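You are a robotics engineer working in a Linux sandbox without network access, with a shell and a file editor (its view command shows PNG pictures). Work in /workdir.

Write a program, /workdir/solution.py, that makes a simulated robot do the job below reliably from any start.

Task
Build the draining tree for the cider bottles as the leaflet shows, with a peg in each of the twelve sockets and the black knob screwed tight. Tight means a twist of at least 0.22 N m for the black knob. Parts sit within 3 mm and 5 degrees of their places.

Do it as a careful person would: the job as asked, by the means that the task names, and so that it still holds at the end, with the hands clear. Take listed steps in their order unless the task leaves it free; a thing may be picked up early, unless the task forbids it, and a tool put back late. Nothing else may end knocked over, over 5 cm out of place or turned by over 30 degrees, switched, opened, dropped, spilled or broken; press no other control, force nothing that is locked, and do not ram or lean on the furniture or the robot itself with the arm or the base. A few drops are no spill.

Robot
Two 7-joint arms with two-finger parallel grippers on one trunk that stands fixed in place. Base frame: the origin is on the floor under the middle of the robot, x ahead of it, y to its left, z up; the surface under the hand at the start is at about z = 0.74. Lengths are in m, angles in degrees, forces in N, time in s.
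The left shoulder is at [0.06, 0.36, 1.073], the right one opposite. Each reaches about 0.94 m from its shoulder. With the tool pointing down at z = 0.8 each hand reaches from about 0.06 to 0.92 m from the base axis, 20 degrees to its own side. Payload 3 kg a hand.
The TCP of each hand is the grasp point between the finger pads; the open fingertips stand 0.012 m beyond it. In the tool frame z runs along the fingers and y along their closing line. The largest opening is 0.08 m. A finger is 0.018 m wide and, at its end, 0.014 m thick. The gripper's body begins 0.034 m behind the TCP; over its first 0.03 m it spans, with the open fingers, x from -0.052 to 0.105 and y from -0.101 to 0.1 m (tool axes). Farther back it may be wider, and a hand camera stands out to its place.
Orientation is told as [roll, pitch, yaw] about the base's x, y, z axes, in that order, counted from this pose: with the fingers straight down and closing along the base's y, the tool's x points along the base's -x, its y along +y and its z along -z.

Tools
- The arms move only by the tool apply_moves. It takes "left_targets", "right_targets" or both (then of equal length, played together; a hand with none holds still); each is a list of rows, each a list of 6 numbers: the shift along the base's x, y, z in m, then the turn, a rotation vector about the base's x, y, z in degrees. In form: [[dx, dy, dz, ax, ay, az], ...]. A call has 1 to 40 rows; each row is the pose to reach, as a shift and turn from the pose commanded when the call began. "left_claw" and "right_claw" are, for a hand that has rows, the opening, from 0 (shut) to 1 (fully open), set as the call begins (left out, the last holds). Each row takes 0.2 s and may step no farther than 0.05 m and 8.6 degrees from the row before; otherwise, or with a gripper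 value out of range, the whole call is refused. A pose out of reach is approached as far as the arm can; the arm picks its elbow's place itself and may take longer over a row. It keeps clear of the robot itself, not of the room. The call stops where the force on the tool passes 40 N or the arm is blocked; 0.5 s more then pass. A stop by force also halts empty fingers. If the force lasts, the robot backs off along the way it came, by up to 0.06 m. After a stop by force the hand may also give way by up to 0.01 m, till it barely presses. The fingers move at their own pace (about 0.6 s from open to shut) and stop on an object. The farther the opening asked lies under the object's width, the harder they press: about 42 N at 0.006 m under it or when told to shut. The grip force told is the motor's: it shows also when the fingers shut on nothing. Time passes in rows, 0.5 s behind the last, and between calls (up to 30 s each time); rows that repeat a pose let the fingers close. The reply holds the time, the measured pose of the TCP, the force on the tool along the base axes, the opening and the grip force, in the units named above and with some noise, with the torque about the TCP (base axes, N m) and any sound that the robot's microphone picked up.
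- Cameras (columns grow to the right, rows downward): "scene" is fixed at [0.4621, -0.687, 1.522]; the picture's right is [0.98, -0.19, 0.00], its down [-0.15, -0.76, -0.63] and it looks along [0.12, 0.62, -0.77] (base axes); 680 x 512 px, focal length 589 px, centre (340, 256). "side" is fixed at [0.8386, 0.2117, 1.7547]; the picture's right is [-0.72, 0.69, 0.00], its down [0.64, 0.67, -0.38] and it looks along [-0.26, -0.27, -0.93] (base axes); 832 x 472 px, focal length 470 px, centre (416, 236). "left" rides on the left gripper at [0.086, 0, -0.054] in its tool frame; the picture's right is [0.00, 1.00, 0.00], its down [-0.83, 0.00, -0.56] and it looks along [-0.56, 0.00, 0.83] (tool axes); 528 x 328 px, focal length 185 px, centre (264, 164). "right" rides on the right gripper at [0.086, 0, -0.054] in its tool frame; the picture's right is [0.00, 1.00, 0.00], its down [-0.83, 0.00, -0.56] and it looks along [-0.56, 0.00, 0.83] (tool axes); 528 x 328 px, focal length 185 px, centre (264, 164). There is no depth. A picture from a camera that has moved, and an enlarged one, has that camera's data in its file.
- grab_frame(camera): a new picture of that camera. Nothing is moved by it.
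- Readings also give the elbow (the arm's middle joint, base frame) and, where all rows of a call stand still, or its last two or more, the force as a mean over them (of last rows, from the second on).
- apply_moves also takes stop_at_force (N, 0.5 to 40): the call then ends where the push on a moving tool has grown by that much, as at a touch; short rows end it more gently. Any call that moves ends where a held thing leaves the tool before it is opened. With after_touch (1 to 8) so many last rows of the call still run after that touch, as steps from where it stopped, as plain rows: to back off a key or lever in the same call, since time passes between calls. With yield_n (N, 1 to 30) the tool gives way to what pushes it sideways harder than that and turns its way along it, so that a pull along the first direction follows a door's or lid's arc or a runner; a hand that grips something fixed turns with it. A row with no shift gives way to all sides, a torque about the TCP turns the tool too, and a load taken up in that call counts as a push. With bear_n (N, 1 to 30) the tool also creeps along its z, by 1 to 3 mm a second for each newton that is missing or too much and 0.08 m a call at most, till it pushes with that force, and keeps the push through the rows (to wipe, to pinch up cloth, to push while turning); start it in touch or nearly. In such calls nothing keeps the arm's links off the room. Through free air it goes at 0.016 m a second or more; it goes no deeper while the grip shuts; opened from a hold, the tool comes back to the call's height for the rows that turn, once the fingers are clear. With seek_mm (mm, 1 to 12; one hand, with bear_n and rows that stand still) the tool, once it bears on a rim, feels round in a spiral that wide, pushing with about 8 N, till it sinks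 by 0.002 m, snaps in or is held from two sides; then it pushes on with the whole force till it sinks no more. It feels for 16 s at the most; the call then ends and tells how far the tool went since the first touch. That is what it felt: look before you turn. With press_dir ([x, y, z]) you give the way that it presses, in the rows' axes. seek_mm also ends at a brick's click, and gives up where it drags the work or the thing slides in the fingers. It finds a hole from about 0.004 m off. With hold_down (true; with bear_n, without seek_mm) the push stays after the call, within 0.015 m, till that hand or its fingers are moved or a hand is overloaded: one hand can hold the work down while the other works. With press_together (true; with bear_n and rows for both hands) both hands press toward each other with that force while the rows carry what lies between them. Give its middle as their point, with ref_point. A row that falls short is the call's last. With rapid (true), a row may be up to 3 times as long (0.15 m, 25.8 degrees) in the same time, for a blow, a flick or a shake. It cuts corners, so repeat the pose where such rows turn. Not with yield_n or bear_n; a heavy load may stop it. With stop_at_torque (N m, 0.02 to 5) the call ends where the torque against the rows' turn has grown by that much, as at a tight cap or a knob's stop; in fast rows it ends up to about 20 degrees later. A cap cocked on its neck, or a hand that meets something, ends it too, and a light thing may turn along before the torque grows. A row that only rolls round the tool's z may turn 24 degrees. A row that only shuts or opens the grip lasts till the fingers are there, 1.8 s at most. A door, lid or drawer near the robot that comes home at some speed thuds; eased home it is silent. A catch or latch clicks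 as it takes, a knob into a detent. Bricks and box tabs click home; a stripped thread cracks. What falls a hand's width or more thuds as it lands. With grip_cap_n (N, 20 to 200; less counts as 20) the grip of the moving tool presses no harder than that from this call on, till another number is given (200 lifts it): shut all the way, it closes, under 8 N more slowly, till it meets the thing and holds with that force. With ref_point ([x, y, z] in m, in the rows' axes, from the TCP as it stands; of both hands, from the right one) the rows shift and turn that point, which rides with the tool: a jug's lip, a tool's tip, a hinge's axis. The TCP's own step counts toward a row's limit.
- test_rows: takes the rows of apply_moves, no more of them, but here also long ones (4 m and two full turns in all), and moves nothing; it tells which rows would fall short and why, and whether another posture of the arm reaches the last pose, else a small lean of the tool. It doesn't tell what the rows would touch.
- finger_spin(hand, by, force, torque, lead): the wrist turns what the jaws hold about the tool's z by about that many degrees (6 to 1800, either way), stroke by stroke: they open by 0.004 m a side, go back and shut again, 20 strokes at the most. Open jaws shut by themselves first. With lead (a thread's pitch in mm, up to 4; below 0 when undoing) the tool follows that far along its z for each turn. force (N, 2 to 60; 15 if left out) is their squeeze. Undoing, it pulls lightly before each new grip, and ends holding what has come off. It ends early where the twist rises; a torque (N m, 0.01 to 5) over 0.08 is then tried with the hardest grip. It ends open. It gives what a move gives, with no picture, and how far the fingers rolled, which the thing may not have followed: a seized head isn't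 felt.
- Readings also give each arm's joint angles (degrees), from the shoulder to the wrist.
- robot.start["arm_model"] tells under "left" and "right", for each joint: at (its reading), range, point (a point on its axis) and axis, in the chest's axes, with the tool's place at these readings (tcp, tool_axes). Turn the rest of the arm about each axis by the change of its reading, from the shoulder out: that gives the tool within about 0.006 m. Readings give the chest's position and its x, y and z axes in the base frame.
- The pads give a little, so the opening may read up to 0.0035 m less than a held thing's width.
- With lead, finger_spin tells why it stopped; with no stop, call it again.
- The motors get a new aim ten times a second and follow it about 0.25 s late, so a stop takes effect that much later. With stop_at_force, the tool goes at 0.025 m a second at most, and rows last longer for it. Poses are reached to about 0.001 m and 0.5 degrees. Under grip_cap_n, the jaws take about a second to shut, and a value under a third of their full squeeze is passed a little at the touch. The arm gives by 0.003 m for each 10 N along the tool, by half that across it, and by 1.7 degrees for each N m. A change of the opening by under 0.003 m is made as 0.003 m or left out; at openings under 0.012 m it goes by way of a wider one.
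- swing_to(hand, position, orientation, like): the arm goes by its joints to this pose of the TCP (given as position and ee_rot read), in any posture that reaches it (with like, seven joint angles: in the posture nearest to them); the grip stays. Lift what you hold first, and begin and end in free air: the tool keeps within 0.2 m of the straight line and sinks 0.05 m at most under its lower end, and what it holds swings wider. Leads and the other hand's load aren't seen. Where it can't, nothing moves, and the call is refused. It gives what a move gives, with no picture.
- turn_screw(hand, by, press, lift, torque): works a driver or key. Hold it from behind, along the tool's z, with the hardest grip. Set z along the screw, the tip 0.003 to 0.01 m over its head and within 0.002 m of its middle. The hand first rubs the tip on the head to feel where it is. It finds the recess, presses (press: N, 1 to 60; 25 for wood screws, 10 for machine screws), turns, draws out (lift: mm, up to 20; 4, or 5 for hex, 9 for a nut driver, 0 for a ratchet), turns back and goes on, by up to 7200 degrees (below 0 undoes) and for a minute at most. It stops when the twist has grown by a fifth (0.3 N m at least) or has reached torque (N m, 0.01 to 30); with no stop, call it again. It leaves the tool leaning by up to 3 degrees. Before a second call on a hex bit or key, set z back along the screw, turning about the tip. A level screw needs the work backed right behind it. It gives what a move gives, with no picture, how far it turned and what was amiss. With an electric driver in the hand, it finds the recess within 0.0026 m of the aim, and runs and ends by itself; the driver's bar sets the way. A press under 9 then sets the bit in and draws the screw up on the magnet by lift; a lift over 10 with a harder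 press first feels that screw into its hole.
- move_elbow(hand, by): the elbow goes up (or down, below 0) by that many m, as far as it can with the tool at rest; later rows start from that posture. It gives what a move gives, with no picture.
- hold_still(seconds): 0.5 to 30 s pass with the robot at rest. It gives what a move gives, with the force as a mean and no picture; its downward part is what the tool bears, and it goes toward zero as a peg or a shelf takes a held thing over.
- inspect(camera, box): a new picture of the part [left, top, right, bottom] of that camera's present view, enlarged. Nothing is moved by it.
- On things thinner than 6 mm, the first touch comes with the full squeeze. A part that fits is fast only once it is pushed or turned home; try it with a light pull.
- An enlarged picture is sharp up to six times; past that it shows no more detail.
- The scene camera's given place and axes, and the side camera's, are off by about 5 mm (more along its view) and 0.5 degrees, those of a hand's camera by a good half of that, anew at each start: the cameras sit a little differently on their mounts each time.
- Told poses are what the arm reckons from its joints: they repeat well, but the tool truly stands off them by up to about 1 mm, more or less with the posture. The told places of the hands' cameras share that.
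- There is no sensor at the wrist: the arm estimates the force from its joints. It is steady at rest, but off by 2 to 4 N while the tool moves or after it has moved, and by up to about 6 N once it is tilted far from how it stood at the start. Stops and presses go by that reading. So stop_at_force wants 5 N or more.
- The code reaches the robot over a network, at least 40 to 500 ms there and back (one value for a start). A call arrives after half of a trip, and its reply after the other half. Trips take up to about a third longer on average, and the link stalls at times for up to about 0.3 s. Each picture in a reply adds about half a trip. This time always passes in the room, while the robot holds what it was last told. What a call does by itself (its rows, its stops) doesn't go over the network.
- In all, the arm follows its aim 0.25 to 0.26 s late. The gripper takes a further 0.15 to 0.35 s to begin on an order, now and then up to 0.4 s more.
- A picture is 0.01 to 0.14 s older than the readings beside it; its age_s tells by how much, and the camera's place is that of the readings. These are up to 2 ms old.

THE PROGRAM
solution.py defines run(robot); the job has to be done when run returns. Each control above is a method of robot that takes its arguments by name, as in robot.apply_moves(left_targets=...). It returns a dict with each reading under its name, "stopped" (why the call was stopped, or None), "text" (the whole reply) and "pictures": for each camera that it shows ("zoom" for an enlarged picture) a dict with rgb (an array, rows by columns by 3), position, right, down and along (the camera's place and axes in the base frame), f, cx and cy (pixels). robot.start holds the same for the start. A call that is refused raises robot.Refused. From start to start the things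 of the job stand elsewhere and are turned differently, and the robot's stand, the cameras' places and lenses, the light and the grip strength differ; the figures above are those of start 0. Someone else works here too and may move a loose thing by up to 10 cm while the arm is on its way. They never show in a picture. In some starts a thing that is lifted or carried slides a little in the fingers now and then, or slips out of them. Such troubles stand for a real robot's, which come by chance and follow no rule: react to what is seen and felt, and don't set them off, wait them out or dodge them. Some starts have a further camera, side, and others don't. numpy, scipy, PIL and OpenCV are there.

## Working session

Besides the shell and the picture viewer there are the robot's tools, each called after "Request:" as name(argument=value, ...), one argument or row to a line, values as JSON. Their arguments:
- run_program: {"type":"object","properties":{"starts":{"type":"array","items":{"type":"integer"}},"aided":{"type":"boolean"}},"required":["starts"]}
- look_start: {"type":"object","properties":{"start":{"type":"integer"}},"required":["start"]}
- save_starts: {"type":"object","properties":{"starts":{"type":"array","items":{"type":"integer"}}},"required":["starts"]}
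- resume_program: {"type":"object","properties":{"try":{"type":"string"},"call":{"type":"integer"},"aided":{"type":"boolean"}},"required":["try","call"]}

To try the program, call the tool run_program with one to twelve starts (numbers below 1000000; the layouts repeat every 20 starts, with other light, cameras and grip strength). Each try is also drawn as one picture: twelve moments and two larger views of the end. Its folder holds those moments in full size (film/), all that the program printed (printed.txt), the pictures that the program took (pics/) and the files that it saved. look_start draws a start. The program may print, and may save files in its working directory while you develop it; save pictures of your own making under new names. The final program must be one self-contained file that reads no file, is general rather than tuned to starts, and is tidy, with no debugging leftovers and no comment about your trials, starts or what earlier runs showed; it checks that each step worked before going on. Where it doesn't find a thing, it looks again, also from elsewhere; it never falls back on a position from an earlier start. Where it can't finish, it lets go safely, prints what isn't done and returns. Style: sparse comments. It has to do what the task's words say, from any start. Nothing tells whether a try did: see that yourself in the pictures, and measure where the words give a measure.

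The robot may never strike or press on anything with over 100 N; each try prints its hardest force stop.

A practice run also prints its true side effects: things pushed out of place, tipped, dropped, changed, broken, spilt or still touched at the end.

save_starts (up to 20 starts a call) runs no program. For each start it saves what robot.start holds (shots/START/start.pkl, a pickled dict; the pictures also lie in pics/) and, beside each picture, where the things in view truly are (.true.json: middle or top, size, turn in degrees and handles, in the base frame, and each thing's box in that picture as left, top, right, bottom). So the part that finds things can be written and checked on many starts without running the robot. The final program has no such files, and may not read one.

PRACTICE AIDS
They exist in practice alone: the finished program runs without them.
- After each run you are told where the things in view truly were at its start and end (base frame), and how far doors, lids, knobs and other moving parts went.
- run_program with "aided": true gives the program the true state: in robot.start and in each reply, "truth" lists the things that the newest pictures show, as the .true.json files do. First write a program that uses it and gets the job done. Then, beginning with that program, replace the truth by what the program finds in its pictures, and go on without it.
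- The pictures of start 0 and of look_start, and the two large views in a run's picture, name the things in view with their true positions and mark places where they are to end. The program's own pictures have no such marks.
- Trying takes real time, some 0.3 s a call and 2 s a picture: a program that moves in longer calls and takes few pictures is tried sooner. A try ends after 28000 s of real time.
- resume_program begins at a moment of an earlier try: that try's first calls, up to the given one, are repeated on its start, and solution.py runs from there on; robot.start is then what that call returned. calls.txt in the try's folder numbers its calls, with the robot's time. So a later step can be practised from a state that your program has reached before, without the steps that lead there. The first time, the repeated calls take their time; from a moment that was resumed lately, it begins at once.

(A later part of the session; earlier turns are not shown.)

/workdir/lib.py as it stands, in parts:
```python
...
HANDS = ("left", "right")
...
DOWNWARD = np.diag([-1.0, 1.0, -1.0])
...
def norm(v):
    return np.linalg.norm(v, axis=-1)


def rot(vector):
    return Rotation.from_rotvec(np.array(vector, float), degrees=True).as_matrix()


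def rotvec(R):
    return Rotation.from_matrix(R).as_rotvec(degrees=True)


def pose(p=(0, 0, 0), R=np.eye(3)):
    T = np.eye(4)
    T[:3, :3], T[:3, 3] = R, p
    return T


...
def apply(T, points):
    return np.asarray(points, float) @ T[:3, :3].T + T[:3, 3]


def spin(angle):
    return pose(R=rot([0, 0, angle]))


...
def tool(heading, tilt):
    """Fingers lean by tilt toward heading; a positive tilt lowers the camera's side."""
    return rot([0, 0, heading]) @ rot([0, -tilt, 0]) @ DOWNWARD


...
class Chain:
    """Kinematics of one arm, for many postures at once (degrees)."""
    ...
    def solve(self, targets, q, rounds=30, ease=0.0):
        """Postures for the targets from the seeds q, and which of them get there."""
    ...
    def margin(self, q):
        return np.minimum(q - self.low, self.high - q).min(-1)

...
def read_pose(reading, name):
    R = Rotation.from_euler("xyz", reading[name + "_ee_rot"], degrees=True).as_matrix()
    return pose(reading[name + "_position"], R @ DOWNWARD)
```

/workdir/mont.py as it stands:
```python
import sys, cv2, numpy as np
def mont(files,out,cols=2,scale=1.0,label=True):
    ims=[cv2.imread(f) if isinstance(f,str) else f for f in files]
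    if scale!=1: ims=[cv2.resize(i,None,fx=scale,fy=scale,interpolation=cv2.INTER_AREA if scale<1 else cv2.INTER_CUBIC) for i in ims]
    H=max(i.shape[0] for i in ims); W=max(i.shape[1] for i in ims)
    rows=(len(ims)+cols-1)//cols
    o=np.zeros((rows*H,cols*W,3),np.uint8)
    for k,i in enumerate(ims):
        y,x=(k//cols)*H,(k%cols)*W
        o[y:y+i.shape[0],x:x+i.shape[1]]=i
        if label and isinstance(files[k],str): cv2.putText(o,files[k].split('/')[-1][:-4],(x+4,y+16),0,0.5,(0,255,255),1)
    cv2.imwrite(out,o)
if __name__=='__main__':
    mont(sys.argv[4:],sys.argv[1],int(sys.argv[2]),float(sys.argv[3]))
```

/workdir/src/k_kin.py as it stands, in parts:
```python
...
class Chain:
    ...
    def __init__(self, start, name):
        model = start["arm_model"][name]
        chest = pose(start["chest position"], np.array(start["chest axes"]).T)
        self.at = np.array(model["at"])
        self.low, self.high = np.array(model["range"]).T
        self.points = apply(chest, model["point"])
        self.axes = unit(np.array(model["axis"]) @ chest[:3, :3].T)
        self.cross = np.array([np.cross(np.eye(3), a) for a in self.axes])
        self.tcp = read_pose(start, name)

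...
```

```bash
cd /workdir; cat > ex/quick.py <<'E'

import pickle
np.set_printoptions(precision=4,suppress=True,linewidth=200)
class Q:
    def __init__(s,robot):
        s.r=robot; s.last=dict(robot.start); s.log=[]
        s.ch={h:Chain(START0 if 'arm_model' not in robot.start else robot.start,h) for h in HANDS}
    def upd(s,r):
        s.last.update({k:v for k,v in r.items() if k!='pictures'}); return r
    def T(s,h): return read_pose(s.last,h)
    def q(s,h): return np.array(s.last[h+'_joint angles'])
    def brief(s,h,tag=''):
        L=s.last
        extra=[l for l in L['text'].split('\n') if not l.startswith(('left','right','chest','time_s'))]
        print(tag,'t',L['time_s'],h[0],L[h+'_position'],L[h+'_ee_rot'],'F',L[h+'_ft_force'],'T',L[h+'_wrist_torque'],'gap',L[h+'_finger_gap'],L[h+'_grasp_force'],L['stopped'] or '',extra or '')
    def go(s,h,T,claw=None,step=0.035,turn=7.5,hold=0,**kw):
        A=s.T(h); d=T[:3,3]-A[:3,3]; w=rotvec(T[:3,:3]@A[:3,:3].T)
        n=int(min(40-hold,max(1,np.ceil(norm(d)/step),np.ceil(norm(w)/turn))))
        rows=[(np.r_[d,w]*k/n).tolist() for k in range(1,n+1)]; rows+=[rows[-1]]*hold
        a={h+'_targets':rows}
        if claw is not None: a[h+'_claw']=float(np.clip(claw/0.08,0,1))
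        return s.upd(s.r.apply_moves(**a,**kw))
    def rel(s,h,d,n=1,w=(0,0,0),hold=0,**kw):
        rows=[(np.r_[d,w]*k/n).tolist() for k in range(1,n+1)]; rows+=[rows[-1]]*hold
        return s.upd(s.r.apply_moves(**{h+'_targets':rows},**kw))
    def claw(s,h,w,n=1,**kw):
        return s.upd(s.r.apply_moves(**{h+'_targets':[[0]*6]*n,h+'_claw':float(np.clip(w/0.08,0,1))},**kw))
    def best(s,h,T):
        C=s.ch[h]; seeds=np.array([[0,10,0,110,0,60,j] for j in(-150,-45,60)]+[s.q(h)],float)
        q,ok=C.solve(np.tile(T,(len(seeds),1,1)),seeds,40,0.3)
        m=np.where(ok,np.minimum(C.margin(q),25)-0.01*norm(q-s.q(h)),-99); return q[m.argmax()],m.max()
    def swing(s,h,T):
        q,m=s.best(h,T); t=s.last['time_s']; q0=s.q(h)
        s.upd(s.r.swing_to(hand=h,position=T[:3,3].tolist(),orientation=Rotation.from_matrix(T[:3,:3]@DOWNWARD).as_euler('xyz',degrees=True).tolist(),like=q.tolist()))
        print('swing',h,'m',round(m),'dq',np.abs(q-q0).max().round(),'dt',round(s.last['time_s']-t,1),'qerr',(s.q(h)-q).round(),'perr',((s.T(h)-T)[:3,3]*1000).round(1),s.last['stopped'] or '')
    def keep(s,pic,h,tag):
        s.log.append(dict(pic=pic,cam=h,tag=tag,state={k:v for k,v in s.last.items() if k not in('pictures','text','arm_model')})); return pic
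    def frame(s,h,tag=''):
        r=s.upd(s.r.grab_frame(camera=h)); return s.keep(r['pictures'][h],h,tag)
    def zoom(s,h,pt,rad,tag=''):
        if h in HANDS:
            T=s.T(h); c,sn=np.cos(np.radians(34.2)),np.sin(np.radians(34.2)); R=T[:3,:3]
            C,M,f,cx,cy=apply(T,[0.086,0,-0.054]),np.array([R@[0,1,0],R@[-c,0,-sn],R@[-sn,0,c]]),185.1,264,164
        else:
            P=START0['pictures'][h]; C,M,f,cx,cy=P['position'],np.array([P['right'],P['down'],P['along']]),P['f'],P['cx'],P['cy']
        q=M@(np.asarray(pt)-C); u,v=cx+f*q[0]/q[2],cy+f*q[1]/q[2]; r=f*rad*norm(q)/q[2]**2
        b=[max(0,u-r),max(0,v-r),min(2*cx,u+r),min(2*cy,v+r)]
        r=s.upd(s.r.inspect(camera=h,box=[int(round(x)) for x in b])); return s.keep(r['pictures']['zoom'],h,tag)
    def truth(s,name): return [t for t in s.last['truth'] if name in t['name']]
    def save(s): pickle.dump(s.log,open('log.pkl','wb'))
START0=pickle.load(open('/workdir/shots/0/start.pkl','rb'))
E
cat > ex/p1.py <<'E'
def run(robot):
    b=Q(robot); h='right'
    try:
        for k in HANDS: b.rel(k,[0,0,1.13-b.T(k)[2,3]],4)
        b.swing('left',pose([0.35,0.45,1.15],tool(0,0)))
        b.swing(h,pose([0.7822,-0.3663,0.90],tool(0,0)))
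        b.claw(h,0.045)
        b.go(h,pose([0.7822,-0.3663,0.74+0.058],tool(0,0)),stop_at_force=12); b.brief(h,'down')
        b.claw(h,0); b.brief(h,'grip')
        b.rel(h,[0,0,0.15],5); b.brief(h,'lift')
        b.zoom(h,b.T(h)[:3,3]-[0,0,0.03],0.06,'hub held')
        b.swing(h,pose([0.6,-0.1,1.08],tool(0,0)))
        b.frame('scene'); d=b.truth('dish')[0]; print(d); rod=np.array(d['centre']); rod[2]=0.972
        b.go(h,pose(rod+[0,0,0.058+0.015],tool(0,0)),hold=1); b.brief(h,'over')
        b.zoom(h,rod+[0,0,0.02],0.06,'hub over')
        b.zoom('scene',rod,0.08,'hub over')
        b.rel(h,[0,0,-0.015-0.08],10,stop_at_force=10); b.brief(h,'thread')
        b.rel(h,[0,0,-0.02],4,stop_at_force=8); b.brief(h,'thread2')
        b.zoom('scene',rod-[0,0,0.1],0.15,'threaded')
        b.claw(h,0.045); b.brief(h,'let go')
        b.rel(h,[0,0,0.12],4); b.brief(h,'up')
        b.zoom('scene',rod-[0,0,0.1],0.15,'dropped'); print(b.truth('hub'),b.truth('dish'))
    finally:
        b.save()
E
cat lib.py ex/quick.py ex/p1.py > solution.py
```

```text
(no output)
```

Request:
run_program(
  starts=[0],
  aided=true,
)

```text
start 0: the program ran to its end; ended at 31 s after 20 calls; force stops 0; side effects: none; picture: runs/008_start0/film.png
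truly, at the start (base frame, m): enamel drip dish middle [0.602, -0.02, 0.856], turned -72.0 degrees; six-socket hub middle [0.75, 0.197, 0.773], turned 104.0 degrees; tree peg middle [0.598, 0.29, 0.799], turned -111.0 degrees; tree peg middle [0.581, 0.245, 0.799], turned -111.0 degrees; tree peg middle [0.564, 0.2, 0.799], turned -111.0 degrees; tree peg middle [0.643, 0.273, 0.799], turned -111.0 degrees; tree peg middle [0.626, 0.228, 0.799], turned -111.0 degrees; tree peg middle [0.608, 0.183, 0.799], turned -111.0 degrees; six-socket hub middle [0.782, -0.366, 0.773], turned 152.0 degrees; tree peg middle [0.477, -0.2, 0.799], turned -96.0 degrees; tree peg middle [0.472, -0.248, 0.799], turned -96.0 degrees; tree peg middle [0.466, -0.295, 0.799], turned -96.0 degrees; tree peg middle [0.525, -0.205, 0.799], turned -96.0 degrees; tree peg middle [0.519, -0.253, 0.799], turned -96.0 degrees; tree peg middle [0.514, -0.301, 0.799], turned -96.0 degrees; blue spacer middle [0.413, 0.372, 0.762], turned 160.0 degrees
truly, at the end (base frame, m): enamel drip dish middle [0.602, -0.02, 0.856], turned -72.0 degrees; six-socket hub middle [0.75, 0.197, 0.773], turned 104.0 degrees; tree peg middle [0.598, 0.29, 0.799], turned -111.0 degrees; tree peg middle [0.581, 0.245, 0.799], turned -111.0 degrees; tree peg middle [0.564, 0.2, 0.799], turned -111.0 degrees; tree peg middle [0.643, 0.273, 0.799], turned -111.0 degrees; tree peg middle [0.626, 0.228, 0.799], turned -111.0 degrees; tree peg middle [0.608, 0.183, 0.799], turned -111.0 degrees; six-socket hub middle [0.602, -0.019, 0.803], turned 151.0 degrees; tree peg middle [0.477, -0.2, 0.799], turned -96.0 degrees; tree peg middle [0.472, -0.248, 0.799], turned -96.0 degrees; tree peg middle [0.466, -0.295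, 0.799], turned -96.0 degrees; tree peg middle [0.525, -0.205, 0.799], turned -96.0 degrees; tree peg middle [0.519, -0.253, 0.799], turned -96.0 degrees; tree peg middle [0.514, -0.301, 0.799], turned -96.0 degrees; blue spacer middle [0.413, 0.372, 0.762], turned 160.0 degrees
swing left m 24 dq 46.0 dt 2.1 qerr [ 0. -0. -0.  0.  0.  0.  0.] perr [-0.8 -0.4 -0.2] 
swing right m 24 dq 70.0 dt 2.7 qerr [ 0.  0. -0. -0.  0.  0. -0.] perr [ 0.3  0.1 -0.3] 
down t 13.4 r [0.7817, -0.3665, 0.7984] [-0.2, -0.2, 0.1] F [0.1, -2.6, 0.8] T [0.41, -0.22, 0.22] gap 0.045 0.0  
grip t 15.1 r [0.7817, -0.3665, 0.7984] [-0.2, -0.2, 0.1] F [0.4, -2.2, 0.7] T [0.38, -0.21, 0.2] gap 0.0254 42.3  
lift t 16.8 r [0.7815, -0.3665, 0.9482] [-0.2, -0.1, 0.1] F [0.7, -0.3, 1.0] T [-0.06, -0.19, -0.02] gap 0.0254 41.9  
swing right m 24 dq 29.0 dt 2.5 qerr [-0.  0.  0.  0. -0. -0.  0.] perr [ 0.7 -0.9  0.1] 
{'name': 'enamel drip dish', 'centre': [0.602, -0.02, 0.856], 'size': [0.222, 0.222, 0.232], 'yaw': -72.0, 'tilt': 0, 'foot_top_z': [0.74, 0.972]}
over t 20.8 r [0.6019, -0.0198, 1.0444] [0.1, 0.3, 0.0] F [2.3, -2.1, -1.3] T [0.29, -0.04, 0.13] gap 0.0254 42.0  
thread t 26.1 r [0.6017, -0.0191, 0.9504] [0.0, 0.2, 0.0] F [0.2, -2.9, -1.1] T [0.32, -0.31, 0.06] gap 0.0254 42.1  
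thread2 t 27.6 r [0.6018, -0.0192, 0.9377] [0.1, 0.3, 0.0] F [1.1, -1.7, 0.6] T [0.14, -0.11, 0.22] gap 0.0254 41.7 stopped in row 4 (right hand): the force on the tool changed by as much as was asked; the commanded pose now lies on the row's line, as far along as the tool got ["stopped in row 4 (right hand): the force on the tool changed by as much as was asked; the commanded pose now lies on the row's line, as far along as the tool got"]
let go t 28.9 r [0.6018, -0.0192, 0.9377] [0.1, 0.3, 0.0] F [1.1, -1.5, 0.8] T [0.14, -0.08, 0.23] gap 0.0452 0.0  ['heard: thud']
up t 30.5 r [0.6008, -0.0193, 1.0567] [0.1, 0.3, 0.0] F [-0.1, -2.3, -0.6] T [0.55, -0.14, 0.16] gap 0.0452 0.1  
[{'name': 'six-socket hub', 'centre': [0.75, 0.197, 0.773], 'size': [0.086, 0.077, 0.066], 'yaw': 104.0, 'tilt': 0, 'foot_top_z': [0.74, 0.806]}, {'name': 'six-socket hub', 'centre': [0.602, -0.019, 0.803], 'size': [0.086, 0.077, 0.066], 'yaw': 151.0, 'tilt': 0, 'foot_top_z': [0.77, 0.836]}] [{'name': 'enamel drip dish', 'centre': [0.602, -0.02, 0.856], 'size': [0.222, 0.222, 0.232], 'yaw': -72.0, 'tilt': 0, 'foot_top_z': [0.74, 0.972]}]
```

```bash
cd /workdir; cat runs/008_start0/calls.txt | tail -4; cat > ex/p2.py <<'E'
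def sock(H,k):
    T=H@spin(60*k); return T@pose([0.0363,0,0.0342],rot([0,35,0]))
def run(robot):
    b=Q(robot); h='right'
    try:
        pegs=[(0.477,-0.2),(0.525,-0.205),(0.472,-0.248)]
        for n,k in enumerate((1,2,0)):
            b.swing(h,pose([*pegs[n],0.92],tool(-6,0)))
            b.claw(h,0.026)
            b.frame('scene'); P=min(b.truth('peg'),key=lambda t:norm(np.array(t['centre'][:2])-pegs[n]))['centre']; print(P)
            b.zoom(h,[*P[:2],0.82],0.07,'peg before')
            b.go(h,pose([*P[:2],0.854-0.02],tool(-6,0)),hold=1); b.brief(h,'down')
            b.claw(h,0); b.brief(h,'grip')
            b.rel(h,[0,0,0.05],3); b.brief(h,'lift')
            b.rel(h,[0,0,0.2],5)
            b.zoom(h,apply(b.T(h),[0,0,0.05]),0.06,'peg held')
            b.frame('scene'); t=min(b.truth('hub'),key=lambda t:norm(np.array(t['centre'][:2])-[0.602,-0.02])); print(t)
            H=pose([0.6017,-0.0198,0.77])@spin(t['yaw']); S=sock(H,k)
            G=S@pose([0,0,0.09+0.012],tool(180,0))
            b.swing(h,pose(G[:3,3]+[0,0,0.12],G[:3,:3]))
            b.go(h,G,hold=1); b.brief(h,'over')
            b.zoom(h,S[:3,3]+[0,0,0.01],0.05,'peg over')
            p0=b.T(h)[:3,3]
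            for F in(8,15,25):
                b.rel(h,-S[:3,2]*0.05,10,stop_at_force=F); b.brief(h,f'push{F} depth {(p0-b.T(h)[:3,3])@S[:3,2]-0.012:.4f}')
            b.zoom(h,S[:3,3]+[0,0,0.01],0.05,'peg in')
            b.claw(h,0.026); b.brief(h,'let go')
            b.rel(h,S[:3,2]*0.05,2); b.rel(h,[0,0,0.12],3)
            b.zoom('scene',[0.602,-0.02,0.85],0.15,'done'); print([t for t in b.last['truth'] if norm(np.array(t['centre'][:2])-[0.602,-0.02])<0.1])
    finally:
        b.save()
E
cat lib.py ex/quick.py ex/p2.py > solution.py
```

```text
17 27.7 s inspect
18 28.9 s apply_moves
19 30.5 s apply_moves
20 30.5 s inspect
```

Request:
resume_program(
  try="008_start0",
  call=20,
  aided=true,
)

```text
start 0: the program crashed; ended at 40 s after 11 calls; force stops 0; side effects: bt peg10 is still touched; picture: runs/009_start0/film.png
truly, at the start (base frame, m): enamel drip dish middle [0.602, -0.02, 0.856], turned -72.0 degrees; six-socket hub middle [0.75, 0.197, 0.773], turned 104.0 degrees; tree peg middle [0.598, 0.29, 0.799], turned -111.0 degrees; tree peg middle [0.581, 0.245, 0.799], turned -111.0 degrees; tree peg middle [0.564, 0.2, 0.799], turned -111.0 degrees; tree peg middle [0.643, 0.273, 0.799], turned -111.0 degrees; tree peg middle [0.626, 0.228, 0.799], turned -111.0 degrees; tree peg middle [0.608, 0.183, 0.799], turned -111.0 degrees; six-socket hub middle [0.782, -0.366, 0.773], turned 152.0 degrees; tree peg middle [0.477, -0.2, 0.799], turned -96.0 degrees; tree peg middle [0.472, -0.248, 0.799], turned -96.0 degrees; tree peg middle [0.466, -0.295, 0.799], turned -96.0 degrees; tree peg middle [0.525, -0.205, 0.799], turned -96.0 degrees; tree peg middle [0.519, -0.253, 0.799], turned -96.0 degrees; tree peg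 middle [0.514, -0.301, 0.799], turned -96.0 degrees; blue spacer middle [0.413, 0.372, 0.762], turned 160.0 degrees
truly, at the end (base frame, m): enamel drip dish middle [0.602, -0.02, 0.856], turned -72.0 degrees; six-socket hub middle [0.75, 0.197, 0.773], turned 104.0 degrees; tree peg middle [0.598, 0.29, 0.799], turned -111.0 degrees; tree peg middle [0.581, 0.245, 0.799], turned -111.0 degrees; tree peg middle [0.564, 0.2, 0.799], turned -111.0 degrees; tree peg middle [0.643, 0.273, 0.799], turned -111.0 degrees; tree peg middle [0.626, 0.228, 0.799], turned -111.0 degrees; tree peg middle [0.608, 0.183, 0.799], turned -111.0 degrees; six-socket hub middle [0.602, -0.019, 0.803], turned 151.0 degrees; tree peg middle [0.477, -0.2, 1.049], turned -96.0 degrees; tree peg middle [0.472, -0.248, 0.799], turned -96.0 degrees; tree peg middle [0.466, -0.295, 0.799], turned -96.0 degrees; tree peg middle [0.525, -0.205, 0.799], turned -96.0 degrees; tree peg middle [0.519, -0.253, 0.799], turned -96.0 degrees; tree peg middle [0.514, -0.301, 0.799], turned -96.0 degrees; blue spacer middle [0.413, 0.372, 0.762], turned 160.0 degrees
swing right m -99 dq 74.0 dt 2.3 qerr [ 16.  37.  23. -26.   8.   2.  30.] perr [ 0.2 -0.1  0.6] 
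[0.477, -0.2, 0.799]
down t 35.5 r [0.4766, -0.1998, 0.8337] [-0.1, 0.2, -6.0] F [-0.5, -1.1, 0.4] T [0.31, -0.27, 0.09] gap 0.0263 0.1  
grip t 36.6 r [0.4765, -0.1998, 0.8337] [-0.1, 0.2, -6.0] F [-0.3, -1.1, 0.5] T [0.31, -0.24, 0.11] gap 0.0091 42.5  
lift t 37.8 r [0.4761, -0.1998, 0.884] [-0.1, 0.2, -6.0] F [0.9, -1.7, -1.8] T [0.11, -0.12, -0.05] gap 0.0091 42.1  
{'name': 'six-socket hub', 'centre': [0.602, -0.019, 0.803], 'size': [0.086, 0.077, 0.066], 'yaw': 151.0, 'tilt': 0, 'foot_top_z': [0.77, 0.836]}
Traceback (most recent call last):
  File "solution.py", line 199, in run
    b.swing(h,pose(G[:3,3]+[0,0,0.12],G[:3,:3]))
    ~~~~~~~^^^^^^^^^^^^^^^^^^^^^^^^^^^^^^^^^^^^^
  File "solution.py", line 162, in swing
    s.upd(s.r.swing_to(hand=h,position=T[:3,3].tolist(),orientation=Rotation.from_matrix(T[:3,:3]@DOWNWARD).as_euler('xyz',degrees=True).tolist(),like=q.tolist()))
          ~~~~~~~~~~~~^^^^^^^^^^^^^^^^^^^^^^^^^^^^^^^^^^^^^^^^^^^^^^^^^^^^^^^^^^^^^^^^^^^^^^^^^^^^^^^^^^^^^^^^^^^^^^^^^^^^^^^^^^^^^^^^^^^^^^^^^^^^^^^^^^^^^^^^^^^^
Refused: it found no way there; nothing moved
```

```bash
cd /workdir; sed -i 's|        self.tcp = read_pose(start, name)|        axes = Rotation.from_matrix(np.array(model["tool_axes"]).T).as_matrix()\n        self.tcp = chest @ pose(model["tcp"], axes)|' src/k_kin.py; cat src/a_math.py src/k_kin.py > lib.py; sed -i "s|Chain(START0 if 'arm_model' not in robot.start else robot.start,h)|Chain(START0,h)|" ex/quick.py; cat lib.py ex/quick.py ex/p2.py > solution.py
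```

```text
(no output)
```

Request:
resume_program(
  try="008_start0",
  call=20,
  aided=true,
)

```text
start 0: the program ran to its end; ended at 98 s after 63 calls; force stops 0; side effects: none; picture: runs/010_start0/film.png
truly, at the start (base frame, m): enamel drip dish middle [0.602, -0.02, 0.856], turned -72.0 degrees; six-socket hub middle [0.75, 0.197, 0.773], turned 104.0 degrees; tree peg middle [0.598, 0.29, 0.799], turned -111.0 degrees; tree peg middle [0.581, 0.245, 0.799], turned -111.0 degrees; tree peg middle [0.564, 0.2, 0.799], turned -111.0 degrees; tree peg middle [0.643, 0.273, 0.799], turned -111.0 degrees; tree peg middle [0.626, 0.228, 0.799], turned -111.0 degrees; tree peg middle [0.608, 0.183, 0.799], turned -111.0 degrees; six-socket hub middle [0.782, -0.366, 0.773], turned 152.0 degrees; tree peg middle [0.477, -0.2, 0.799], turned -96.0 degrees; tree peg middle [0.472, -0.248, 0.799], turned -96.0 degrees; tree peg middle [0.466, -0.295, 0.799], turned -96.0 degrees; tree peg middle [0.525, -0.205, 0.799], turned -96.0 degrees; tree peg middle [0.519, -0.253, 0.799], turned -96.0 degrees; tree peg middle [0.514, -0.301, 0.799], turned -96.0 degrees; blue spacer middle [0.413, 0.372, 0.762], turned 160.0 degrees
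truly, at the end (base frame, m): enamel drip dish middle [0.602, -0.02, 0.856], turned -72.0 degrees; six-socket hub middle [0.75, 0.197, 0.773], turned 104.0 degrees; tree peg middle [0.598, 0.29, 0.799], turned -111.0 degrees; tree peg middle [0.581, 0.245, 0.799], turned -111.0 degrees; tree peg middle [0.564, 0.2, 0.799], turned -111.0 degrees; tree peg middle [0.643, 0.273, 0.799], turned -111.0 degrees; tree peg middle [0.626, 0.228, 0.799], turned -111.0 degrees; tree peg middle [0.608, 0.183, 0.799], turned -111.0 degrees; six-socket hub middle [0.603, -0.02, 0.803], turned 152.0 degrees; tree peg middle [0.558, -0.048, 0.824], turned -59.0 degrees; tree peg middle [0.556, 0.005, 0.824], turned -117.0 degrees; tree peg middle [0.466, -0.295, 0.799], turned -96.0 degrees; tree peg middle [0.604, -0.072, 0.824], turned 4.0 degrees; tree peg middle [0.519, -0.253, 0.799], turned -96.0 degrees; tree peg middle [0.514, -0.301, 0.799], turned -96.0 degrees; blue spacer middle [0.413, 0.372, 0.762], turned 160.0 degrees
e': [0.086, 0.077, 0.066], 'yaw': 152.0, 'tilt': 0, 'foot_top_z': [0.77, 0.836]}
swing right m 13 dq 85.0 dt 3.3 qerr [-2. -0.  2.  0. -0.  0.  0.] perr [-0.2 -0.   0.6] 
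over t 89.3 r [0.5185, 0.0247, 0.8877] [-0.1, -35.0, -28.0] F [1.0, -2.0, 1.1] T [0.27, -0.1, 0.19] gap 0.0091 41.9  
push8 depth 0.0296 t 92.0 r [0.5402, 0.0134, 0.854] [-0.1, -35.0, -28.0] F [-0.8, -1.0, 1.4] T [0.22, -0.19, 0.24] gap 0.0092 41.8 stopped in row 10 (right hand): the force on the tool changed by as much as was asked; the commanded pose now lies on the row's line, as far along as the tool got ["stopped in row 10 (right hand): the force on the tool changed by as much as was asked; the commanded pose now lies on the row's line, as far along as the tool got"]
push15 depth 0.0298 t 93.3 r [0.5401, 0.0143, 0.8535] [-0.1, -35.3, -28.1] F [-0.5, -0.9, 3.5] T [0.18, -0.1, 0.12] gap 0.0092 42.1 stopped in row 3 (right hand): the force on the tool changed by as much as was asked; the commanded pose now lies on the row's line, as far along as the tool got ["stopped in row 3 (right hand): the force on the tool changed by as much as was asked; the commanded pose now lies on the row's line, as far along as the tool got"]
push25 depth 0.0318 t 94.7 r [0.5404, 0.014, 0.8513] [-0.3, -35.0, -28.0] F [-2.5, -0.7, -0.4] T [0.25, -0.3, 0.12] gap 0.0091 42.3 stopped in row 4 (right hand): the force on the tool changed by as much as was asked; the commanded pose now lies on the row's line, as far along as the tool got ["stopped in row 4 (right hand): the force on the tool changed by as much as was asked; the commanded pose now lies on the row's line, as far along as the tool got"]
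let go t 96.0 r [0.5402, 0.0138, 0.8521] [-0.3, -35.0, -28.0] F [-0.6, 0.3, 1.9] T [0.04, -0.15, 0.17] gap 0.0261 0.0  
[{'name': 'enamel drip dish', 'centre': [0.602, -0.02, 0.856], 'size': [0.222, 0.222, 0.232], 'yaw': -72.0, 'tilt': 0, 'foot_top_z': [0.74, 0.972]}, {'name': 'six-socket hub', 'centre': [0.603, -0.02, 0.803], 'size': [0.086, 0.077, 0.066], 'yaw': 152.0, 'tilt': 0, 'foot_top_z': [0.77, 0.836]}, {'name': 'tree peg', 'centre': [0.558, -0.048, 0.824], 'size': [0.01, 0.01, 0.11], 'yaw': -59.0, 'tilt': 38, 'foot_top_z': [0.778, 0.87]}, {'name': 'tree peg', 'centre': [0.556, 0.005, 0.824], 'size': [0.01, 0.01, 0.11], 'yaw': -117.0, 'tilt': 38, 'foot_top_z': [0.778, 0.87]}, {'name': 'tree peg', 'centre': [0.604, -0.072, 0.824], 'size': [0.01, 0.01, 0.11], 'yaw': 4.0, 'tilt': 38, 'foot_top_z': [0.777, 0.87]}]
```

```bash
cd /workdir; sed -i "s|        extra=\[l for l in L\['text'\].split('\\\\n') if not l.startswith(('left','right','chest','time_s'))\]|        extra=[l[:300] for l in L['text'].split('\\\\n') if not l.startswith(('left','right','chest','time_s','stopped in'))]|; s|L\['stopped'\] or '',extra|(L['stopped'] or '')[:70],extra|" ex/quick.py; grep -n extra ex/quick.py; cut -c1-150 runs/010_start0/printed.txt | head -26; cat > sh.py <<'E'
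import pickle,sys,cv2,numpy as np
from mont import mont
L=pickle.load(open(f'runs/{sys.argv[1]}/log.pkl','rb'))
tags=sys.argv[4:]
ims=[]
for l in L:
    if l['tag'] and (not tags or l['tag'] in tags):
        im=l['pic']['rgb'][:,:,::-1].copy(); s=float(sys.argv[3])/im.shape[0]; im=cv2.resize(im,None,fx=s,fy=s,interpolation=cv2.INTER_AREA)
        cv2.putText(im,l['tag'],(3,14),0,0.5,(0,255,255),1); ims.append(im)
mont(ims,'v/s.png',int(sys.argv[2]))
E
python3 sh.py 010_start0 4 328
```

```text
14:        extra=[l[:300] for l in L['text'].split('\n') if not l.startswith(('left','right','chest','time_s','stopped in'))]
15:        print(tag,'t',L['time_s'],h[0],L[h+'_position'],L[h+'_ee_rot'],'F',L[h+'_ft_force'],'T',L[h+'_wrist_torque'],'gap',L[h+'_finger_gap'],L[h+'_grasp_force'],(L['stopped'] or '')[:70],extra or '')
swing right m 24 dq 48.0 dt 2.2 qerr [-1. -0.  1.  0.  0. -0. -0.] perr [0.  0.2 0.6] 
[0.477, -0.2, 0.799]
down t 35.5 r [0.4762, -0.2004, 0.8336] [0.0, -0.1, -5.9] F [-0.8, -0.6, 0.2] T [0.29, -0.31, 0.05] gap 0.0263 0.1  
grip t 36.6 r [0.4762, -0.2004, 0.8337] [0.0, -0.1, -5.9] F [-0.7, -0.5, 0.3] T [0.3, -0.28, 0.04] gap 0.0091 41.9  
lift t 37.8 r [0.4768, -0.2005, 0.8834] [0.0, 0.0, -5.9] F [0.8, -2.1, -1.7] T [0.17, -0.16, -0.05] gap 0.0091 41.8  
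{'name': 'six-socket hub', 'centre': [0.602, -0.019, 0.803], 'size': [0.086, 0.077, 0.066], 'yaw': 151.0, 'tilt': 0, 'foot_top_z': [0.77, 0.836]}
swing right m 24 dq 61.0 dt 2.4 qerr [-1. -0.  1. -0. -1.  0.  1.] perr [0.2 0.2 0.2] 
over t 43.5 r [0.5206, -0.0688, 0.8876] [0.2, -35.2, 30.9] F [-0.1, -0.5, 0.2] T [0.05, -0.29, 0.06] gap 0.0091 42.1  
push8 depth 0.0303 t 46.2 r [0.5419, -0.0558, 0.8534] [0.1, -35.2, 30.9] F [-1.1, -1.5, 2.1] T [0.16, -0.31, 0.13] gap 0.0091 42.0 stopped in row 10 (
push15 depth 0.0304 t 47.3 r [0.5415, -0.0557, 0.8531] [0.2, -35.2, 30.9] F [-1.1, -1.3, 1.0] T [0.26, -0.35, 0.09] gap 0.0091 41.9 stopped in row 3 (
push25 depth 0.0309 t 48.5 r [0.5421, -0.0552, 0.853] [0.2, -35.4, 30.9] F [-1.8, -3.0, 4.4] T [0.26, -0.3, 0.07] gap 0.0091 42.2 stopped in row 3 (ri
let go t 49.8 r [0.5419, -0.0554, 0.8519] [0.1, -34.8, 30.9] F [-0.1, -1.0, 0.6] T [0.02, -0.26, 0.15] gap 0.0261 0.0  
[{'name': 'enamel drip dish', 'centre': [0.602, -0.02, 0.856], 'size': [0.222, 0.222, 0.232], 'yaw': -72.0, 'tilt': 0, 'foot_top_z': [0.74, 0.972]}, {
swing right m 25 dq 36.0 dt 1.7 qerr [ 6. -0. -6.  0.  1.  0. -1.] perr [ 0.1 -0.4  0.9] 
[0.525, -0.205, 0.799]
down t 56.3 r [0.525, -0.2049, 0.8334] [0.2, 0.0, -5.9] F [-0.7, -0.5, 0.4] T [0.18, -0.31, 0.1] gap 0.0261 0.1  
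grip t 57.4 r [0.5251, -0.2049, 0.8335] [-0.1, 0.0, -5.9] F [0.4, -1.1, 1.0] T [0.26, -0.3, 0.01] gap 0.0091 42.3  
lift t 58.6 r [0.5247, -0.2048, 0.8838] [-0.2, 0.0, -5.9] F [2.6, -0.7, 0.9] T [0.09, 0.02, 0.01] gap 0.0091 41.7  
{'name': 'six-socket hub', 'centre': [0.602, -0.019, 0.803], 'size': [0.086, 0.077, 0.066], 'yaw': 151.0, 'tilt': 0, 'foot_top_z': [0.77, 0.836]}
swing right m 24 dq 129.0 dt 4.0 qerr [ 1. -0. -1.  0.  0.  0.  0.] perr [ 0.  -0.   0.5] 
over t 65.7 r [0.6034, -0.1141, 0.8875] [-0.1, -35.0, 91.4] F [1.5, -0.2, 1.3] T [0.03, -0.25, -0.05] gap 0.0091 42.3  
push8 depth 0.0297 t 68.5 r [0.6031, -0.0907, 0.853] [0.0, -35.0, 91.4] F [-0.5, 1.6, -0.1] T [-0.09, -0.52, 0.09] gap 0.0091 42.4 stopped in row 10 (
push15 depth 0.0305 t 69.6 r [0.6033, -0.0895, 0.8529] [0.0, -35.1, 91.4] F [1.2, -0.8, 0.9] T [0.04, -0.19, 0.12] gap 0.0092 41.6 stopped in row 3 (r
push25 depth 0.0307 t 71.0 r [0.6039, -0.0897, 0.8524] [-0.1, -35.1, 91.4] F [1.8, -0.6, 2.7] T [-0.1, -0.28, 0.29] gap 0.0092 41.5 stopped in row 4 (
let go t 72.2 r [0.6029, -0.0898, 0.8518] [0.0, -35.1, 91.4] F [1.9, -2.1, 0.3] T [0.19, -0.22, 0.31] gap 0.0263 0.1  
[{'name': 'enamel drip dish', 'centre': [0.602, -0.02, 0.856], 'size': [0.222, 0.222, 0.232], 'yaw': -72.0, 'tilt': 0, 'foot_top_z': [0.74, 0.972]}, {
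```

View /workdir/v/s.png

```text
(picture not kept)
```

```bash
cd /workdir; tail -2 runs/010_start0/calls.txt; cat > ex/p3.py <<'E'
def run(robot):
    b=Q(robot); rod=np.array([0.6017,-0.0198,0.972])
    def stack(h,xy,grip,width,yaw0,yaw1,low,tag,release=True):
        b.swing(h,pose([*xy,0.92],tool(yaw0,0))); b.claw(h,width+0.016)
        b.zoom(h,[*xy,0.76],0.045,tag+' before')
        b.go(h,pose([*xy,0.74+grip],tool(yaw0,0)),hold=1); b.brief(h,tag+' down')
        b.claw(h,0); b.brief(h,'grip'); b.rel(h,[0,0,0.2],5)
        b.swing(h,pose([0.56,xy[1]*0.7,1.12],tool(yaw0,0)))
        b.swing(h,pose(rod+[0,0,0.14],tool(yaw1,0)))
        b.go(h,pose(rod+[0,0,grip+0.012],tool(yaw1,0)),hold=1); b.brief(h,'over')
        b.zoom(h,rod+[0,0,0.015],0.045,tag+' over')
        d=rod[2]+grip+0.012-low
        b.rel(h,[0,0,-d],max(2,int(d/0.008)),stop_at_force=8); b.brief(h,'thread')
        if release:
            b.claw(h,width+0.016); b.brief(h,'let go'); b.go(h,pose(rod+[0,0,0.06],tool(yaw1,0)))
            b.zoom(h,rod+[0,0,-0.04],0.06,tag+' done'); b.rel(h,[0,0,0.08],3)
    try:
        b.swing('right',pose([0.35,-0.45,1.15],tool(0,0)))
        stack('left',(0.413,0.372),0.039,0.026,0,0,0.942,'spacer')
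        stack('left',(0.750,0.197),0.060,0.026,0,-42+60,0.9,'hub2')
        b.swing('left',pose([0.35,0.45,1.15],tool(0,0)))
        stack('right',(0.4359,-0.3706),0.0135,0.034,0,0,0.95,'washer')
        stack('right',(0.6644,-0.3973),0.028,0.040,0,30,0.95,'knob',False)
        b.zoom('scene',[0.602,-0.02,0.9],0.12,'done'); print([(t['name'],t['centre'],t['yaw']) for t in b.last['truth'] if norm(np.array(t['centre'][:2])-[0.602,-0.02])<0.03])
    finally:
        b.save()
E
cat lib.py ex/quick.py ex/p3.py > solution.py
```

```text
82 98.1 s apply_moves
83 98.2 s inspect
```

Request:
resume_program(
  try="010_start0",
  call=83,
  aided=true,
)

```text
start 0: the program ran to its end; ended at 182 s after 59 calls; force stops 0; side effects: bt knob is still touched; picture: runs/011_start0/film.png
truly, at the start (base frame, m): enamel drip dish middle [0.602, -0.02, 0.856], turned -72.0 degrees; six-socket hub middle [0.75, 0.197, 0.773], turned 104.0 degrees; tree peg middle [0.598, 0.29, 0.799], turned -111.0 degrees; tree peg middle [0.581, 0.245, 0.799], turned -111.0 degrees; tree peg middle [0.564, 0.2, 0.799], turned -111.0 degrees; tree peg middle [0.643, 0.273, 0.799], turned -111.0 degrees; tree peg middle [0.626, 0.228, 0.799], turned -111.0 degrees; tree peg middle [0.608, 0.183, 0.799], turned -111.0 degrees; six-socket hub middle [0.782, -0.366, 0.773], turned 152.0 degrees; tree peg middle [0.477, -0.2, 0.799], turned -96.0 degrees; tree peg middle [0.472, -0.248, 0.799], turned -96.0 degrees; tree peg middle [0.466, -0.295, 0.799], turned -96.0 degrees; tree peg middle [0.525, -0.205, 0.799], turned -96.0 degrees; tree peg middle [0.519, -0.253, 0.799], turned -96.0 degrees; tree peg middle [0.514, -0.301, 0.799], turned -96.0 degrees; blue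 spacer middle [0.413, 0.372, 0.762], turned 160.0 degrees
truly, at the end (base frame, m): enamel drip dish middle [0.602, -0.02, 0.856], turned -72.0 degrees; six-socket hub middle [0.602, -0.019, 0.914], turned 123.0 degrees; tree peg middle [0.598, 0.29, 0.799], turned -111.0 degrees; tree peg middle [0.581, 0.245, 0.799], turned -111.0 degrees; tree peg middle [0.564, 0.2, 0.799], turned -111.0 degrees; tree peg middle [0.643, 0.273, 0.799], turned -111.0 degrees; tree peg middle [0.626, 0.228, 0.799], turned -111.0 degrees; tree peg middle [0.608, 0.183, 0.799], turned -111.0 degrees; six-socket hub middle [0.602, -0.02, 0.803], turned 151.0 degrees; tree peg middle [0.557, -0.046, 0.824], turned -58.0 degrees; tree peg middle [0.557, 0.006, 0.824], turned -121.0 degrees; tree peg middle [0.466, -0.295, 0.799], turned -96.0 degrees; tree peg middle [0.603, -0.072, 0.824], turned 2.0 degrees; tree peg middle [0.519, -0.253, 0.799], turned -96.0 degrees; tree peg middle [0.514, -0.301, 0.799], turned -96.0 degrees; blue spacer middle [0.602, -0.019, 0.858], turned 159.0 degrees
 -0. -0.  0.  0.] perr [-0.2 -0.6 -0.4] 
over t 132.8 l [0.6021, -0.0195, 1.0444] [0.1, -0.5, 18.1] F [-0.2, -2.0, -1.8] T [0.05, 0.04, 0.13] gap 0.025 41.6  
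thread t 138.1 l [0.6018, -0.0195, 0.9412] [0.1, -0.4, 18.1] F [1.8, -1.8, 1.5] T [0.05, 0.18, 0.16] gap 0.025 42.2 stopped in row 15 (left hand): the force on the tool changed by as muc 
let go t 139.3 l [0.6018, -0.0195, 0.9412] [0.1, -0.4, 18.1] F [1.6, -1.9, 1.5] T [0.08, 0.16, 0.16] gap 0.0419 0.1  
swing left m 24 dq 67.0 dt 2.8 qerr [-0. -0.  0.  0.  0. -0.  0.] perr [-0.3 -0.1  0.3] 
swing right m 14 dq 47.0 dt 2.0 qerr [ 1. -0. -1. -0. -1.  0.  1.] perr [-0.1 -0.1 -0.2] 
washer down t 149.7 r [0.436, -0.3704, 0.7537] [0.3, -0.1, -0.1] F [-0.8, 0.2, 2.0] T [0.23, -0.18, 0.11] gap 0.0501 0.0  
grip t 151.7 r [0.4359, -0.3705, 0.7537] [0.2, -0.2, -0.1] F [-0.8, 0.0, 1.9] T [0.25, -0.2, 0.11] gap 0.0319 42.1  
swing right m 25 dq 38.0 dt 1.9 qerr [-3. -0.  3.  0.  1. -0. -0.] perr [0.3 0.4 0.7] 
swing right m 25 dq 28.0 dt 2.3 qerr [-1.  0.  1. -0. -0.  0.  0.] perr [ 0.5 -0.7 -0.2] 
over t 159.8 r [0.6018, -0.019, 0.9973] [-0.1, 0.1, 0.0] F [-0.2, -0.9, -0.8] T [0.15, -0.17, 0.13] gap 0.0319 42.1  
thread t 162.4 r [0.6017, -0.0191, 0.9604] [0.0, -0.1, 0.0] F [0.9, -0.1, 0.5] T [0.09, -0.17, 0.23] gap 0.0319 42.2 stopped in row 5 (right hand): the force on the tool changed by as muc 
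let go t 163.4 r [0.6016, -0.019, 0.9604] [0.0, -0.1, 0.0] F [0.9, 0.3, 0.4] T [0.1, -0.19, 0.22] gap 0.0498 0.1  
swing right m 24 dq 37.0 dt 1.7 qerr [ 1. -0. -1.  0.  1. -0. -1.] perr [ 0.2 -0.3 -0.2] 
knob down t 170.5 r [0.6643, -0.3973, 0.7674] [0.2, 0.0, 0.0] F [-0.2, -0.3, 1.4] T [0.15, -0.16, 0.16] gap 0.0558 0.1  
grip t 172.2 r [0.6642, -0.3973, 0.7672] [0.2, -0.1, 0.0] F [-0.3, -0.4, 1.4] T [0.13, -0.17, 0.15] gap 0.0361 42.0  
swing right m 25 dq 25.0 dt 1.5 qerr [-2. -0.  1.  0.  1. -0. -0.] perr [ 0.1 -0.1 -0.2] 
swing right m 25 dq 29.0 dt 2.3 qerr [-0. -0.  0.  0. -0.  0.  0.] perr [ 0.1 -0.7  0.5] 
over t 180.2 r [0.6016, -0.0191, 1.0111] [0.0, 0.1, 30.0] F [1.4, -0.4, 0.7] T [0.32, -0.1, 0.14] gap 0.0347 41.7  
thread t 181.5 r [0.6017, -0.0197, 1.0044] [0.2, 0.1, 29.9] F [-0.3, -1.5, 3.2] T [0.13, -0.15, 0.23] gap 0.0345 40.6 stopped in row 2 (right hand): the force on the tool changed by as muc 
[('enamel drip dish', [0.602, -0.02, 0.856], -72.0), ('six-socket hub', [0.602, -0.019, 0.914], 123.0), ('six-socket hub', [0.602, -0.02, 0.803], 151.0), ('blue spacer', [0.602, -0.019, 0.858], 159.0)]
```

```bash
cd /workdir; grep -v swing runs/011_start0/printed.txt | cut -c1-190 | head -8; tail -1 runs/011_start0/calls.txt; python3 sh.py 011_start0 4 240
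```

```text
spacer down t 106.3 l [0.4125, 0.372, 0.7793] [-0.1, 0.0, -0.1] F [0.5, -1.8, 0.2] T [0.19, 0.17, 0.04] gap 0.042 0.0  
grip t 107.5 l [0.4125, 0.3717, 0.7793] [-0.1, 0.0, -0.1] F [0.9, -2.2, 0.2] T [0.19, 0.18, 0.07] gap 0.0255 41.8  
over t 115.6 l [0.6015, -0.0206, 1.0227] [-0.1, 0.0, -0.1] F [1.1, -2.7, -1.2] T [0.34, 0.1, 0.12] gap 0.0255 41.8  
thread t 118.0 l [0.6021, -0.0199, 0.9896] [-0.1, 0.0, -0.1] F [-1.3, -2.1, 0.8] T [0.19, -0.13, 0.0] gap 0.0255 42.2 stopped in row 6 (left hand): the force on the tool changed by as much 
let go t 119.2 l [0.6018, -0.021, 0.9899] [-0.1, 0.0, -0.1] F [-0.1, -1.7, 0.1] T [0.03, 0.01, -0.02] gap 0.0425 0.0  ['heard: thud']
hub2 down t 125.1 l [0.7494, 0.1975, 0.8] [-0.1, 0.0, -0.1] F [-0.5, -3.0, 0.7] T [0.24, 0.04, -0.02] gap 0.0425 0.1  
grip t 126.8 l [0.7494, 0.1973, 0.8002] [0.0, 0.0, -0.1] F [-0.4, -3.2, 0.6] T [0.28, 0.04, -0.03] gap 0.025 42.1  
over t 132.8 l [0.6021, -0.0195, 1.0444] [0.1, -0.5, 18.1] F [-0.2, -2.0, -1.8] T [0.05, 0.04, 0.13] gap 0.025 41.6  
142 181.6 s inspect
```

View /workdir/v/s.png

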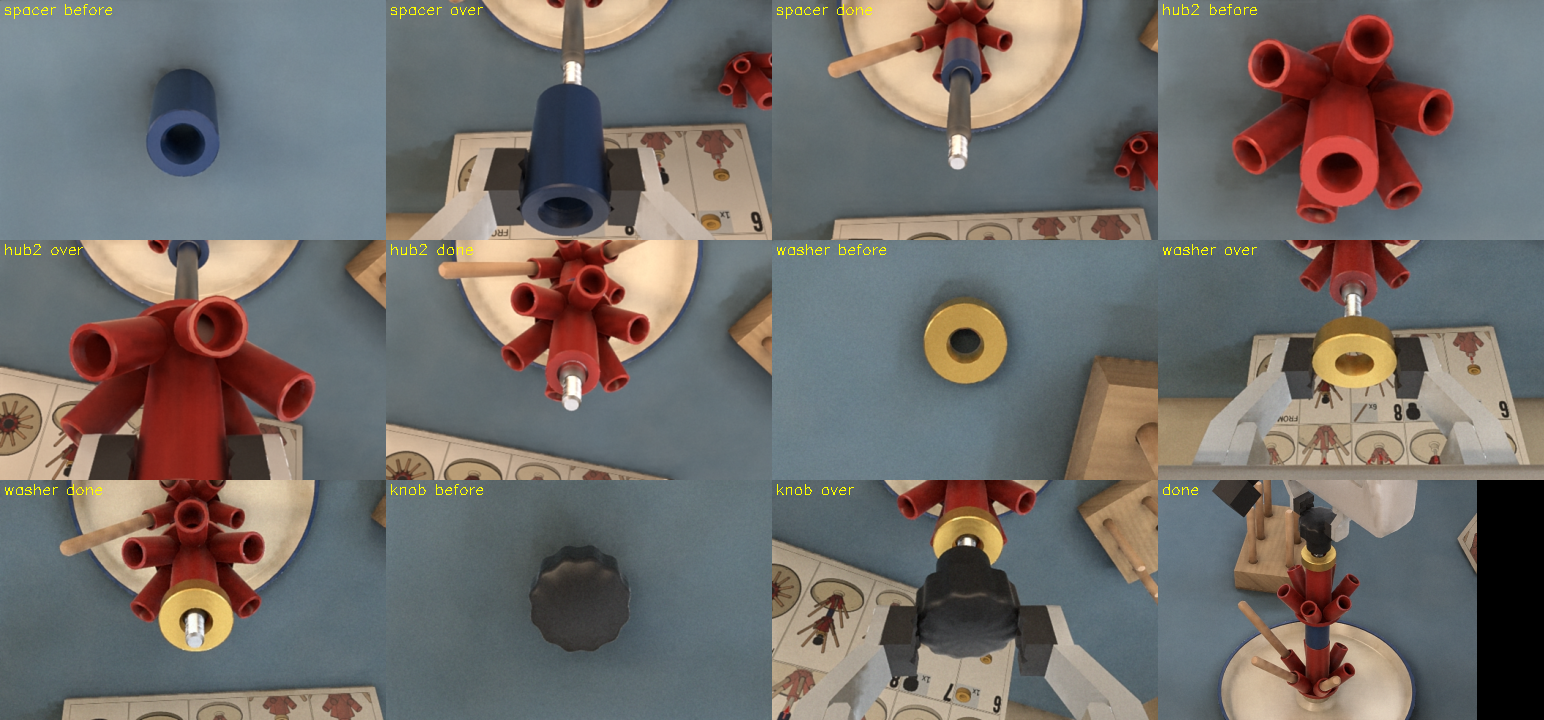

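```bash
cd /workdir; python3 - <<'E'
import pickle,cv2,numpy as np
from mont import mont
L=pickle.load(open('runs/011_start0/log.pkl','rb'))
ims=[l['pic']['rgb'] for l in L if l['tag'] in('knob over',)]
d=[l['pic']['rgb'] for l in L if l['tag']=='done'][0]
ims.append(cv2.resize(d[0:200,170:370],None,fx=1.64,fy=1.64,interpolation=cv2.INTER_CUBIC))
L=pickle.load(open('runs/005_start0/log.pkl','rb'))
ims+=[l['pic']['rgb'] for l in L if l['tag']=='knob'][1:]
ims=[(255*(i[:,:,::-1]/255.)**0.6).astype(np.uint8) for i in ims]
ims=[i[:,max(0,i.shape[1]//2-170):i.shape[1]//2+170] for i in ims]
mont(ims,'v/s.png',5)
E
```

```text
(no output)
```

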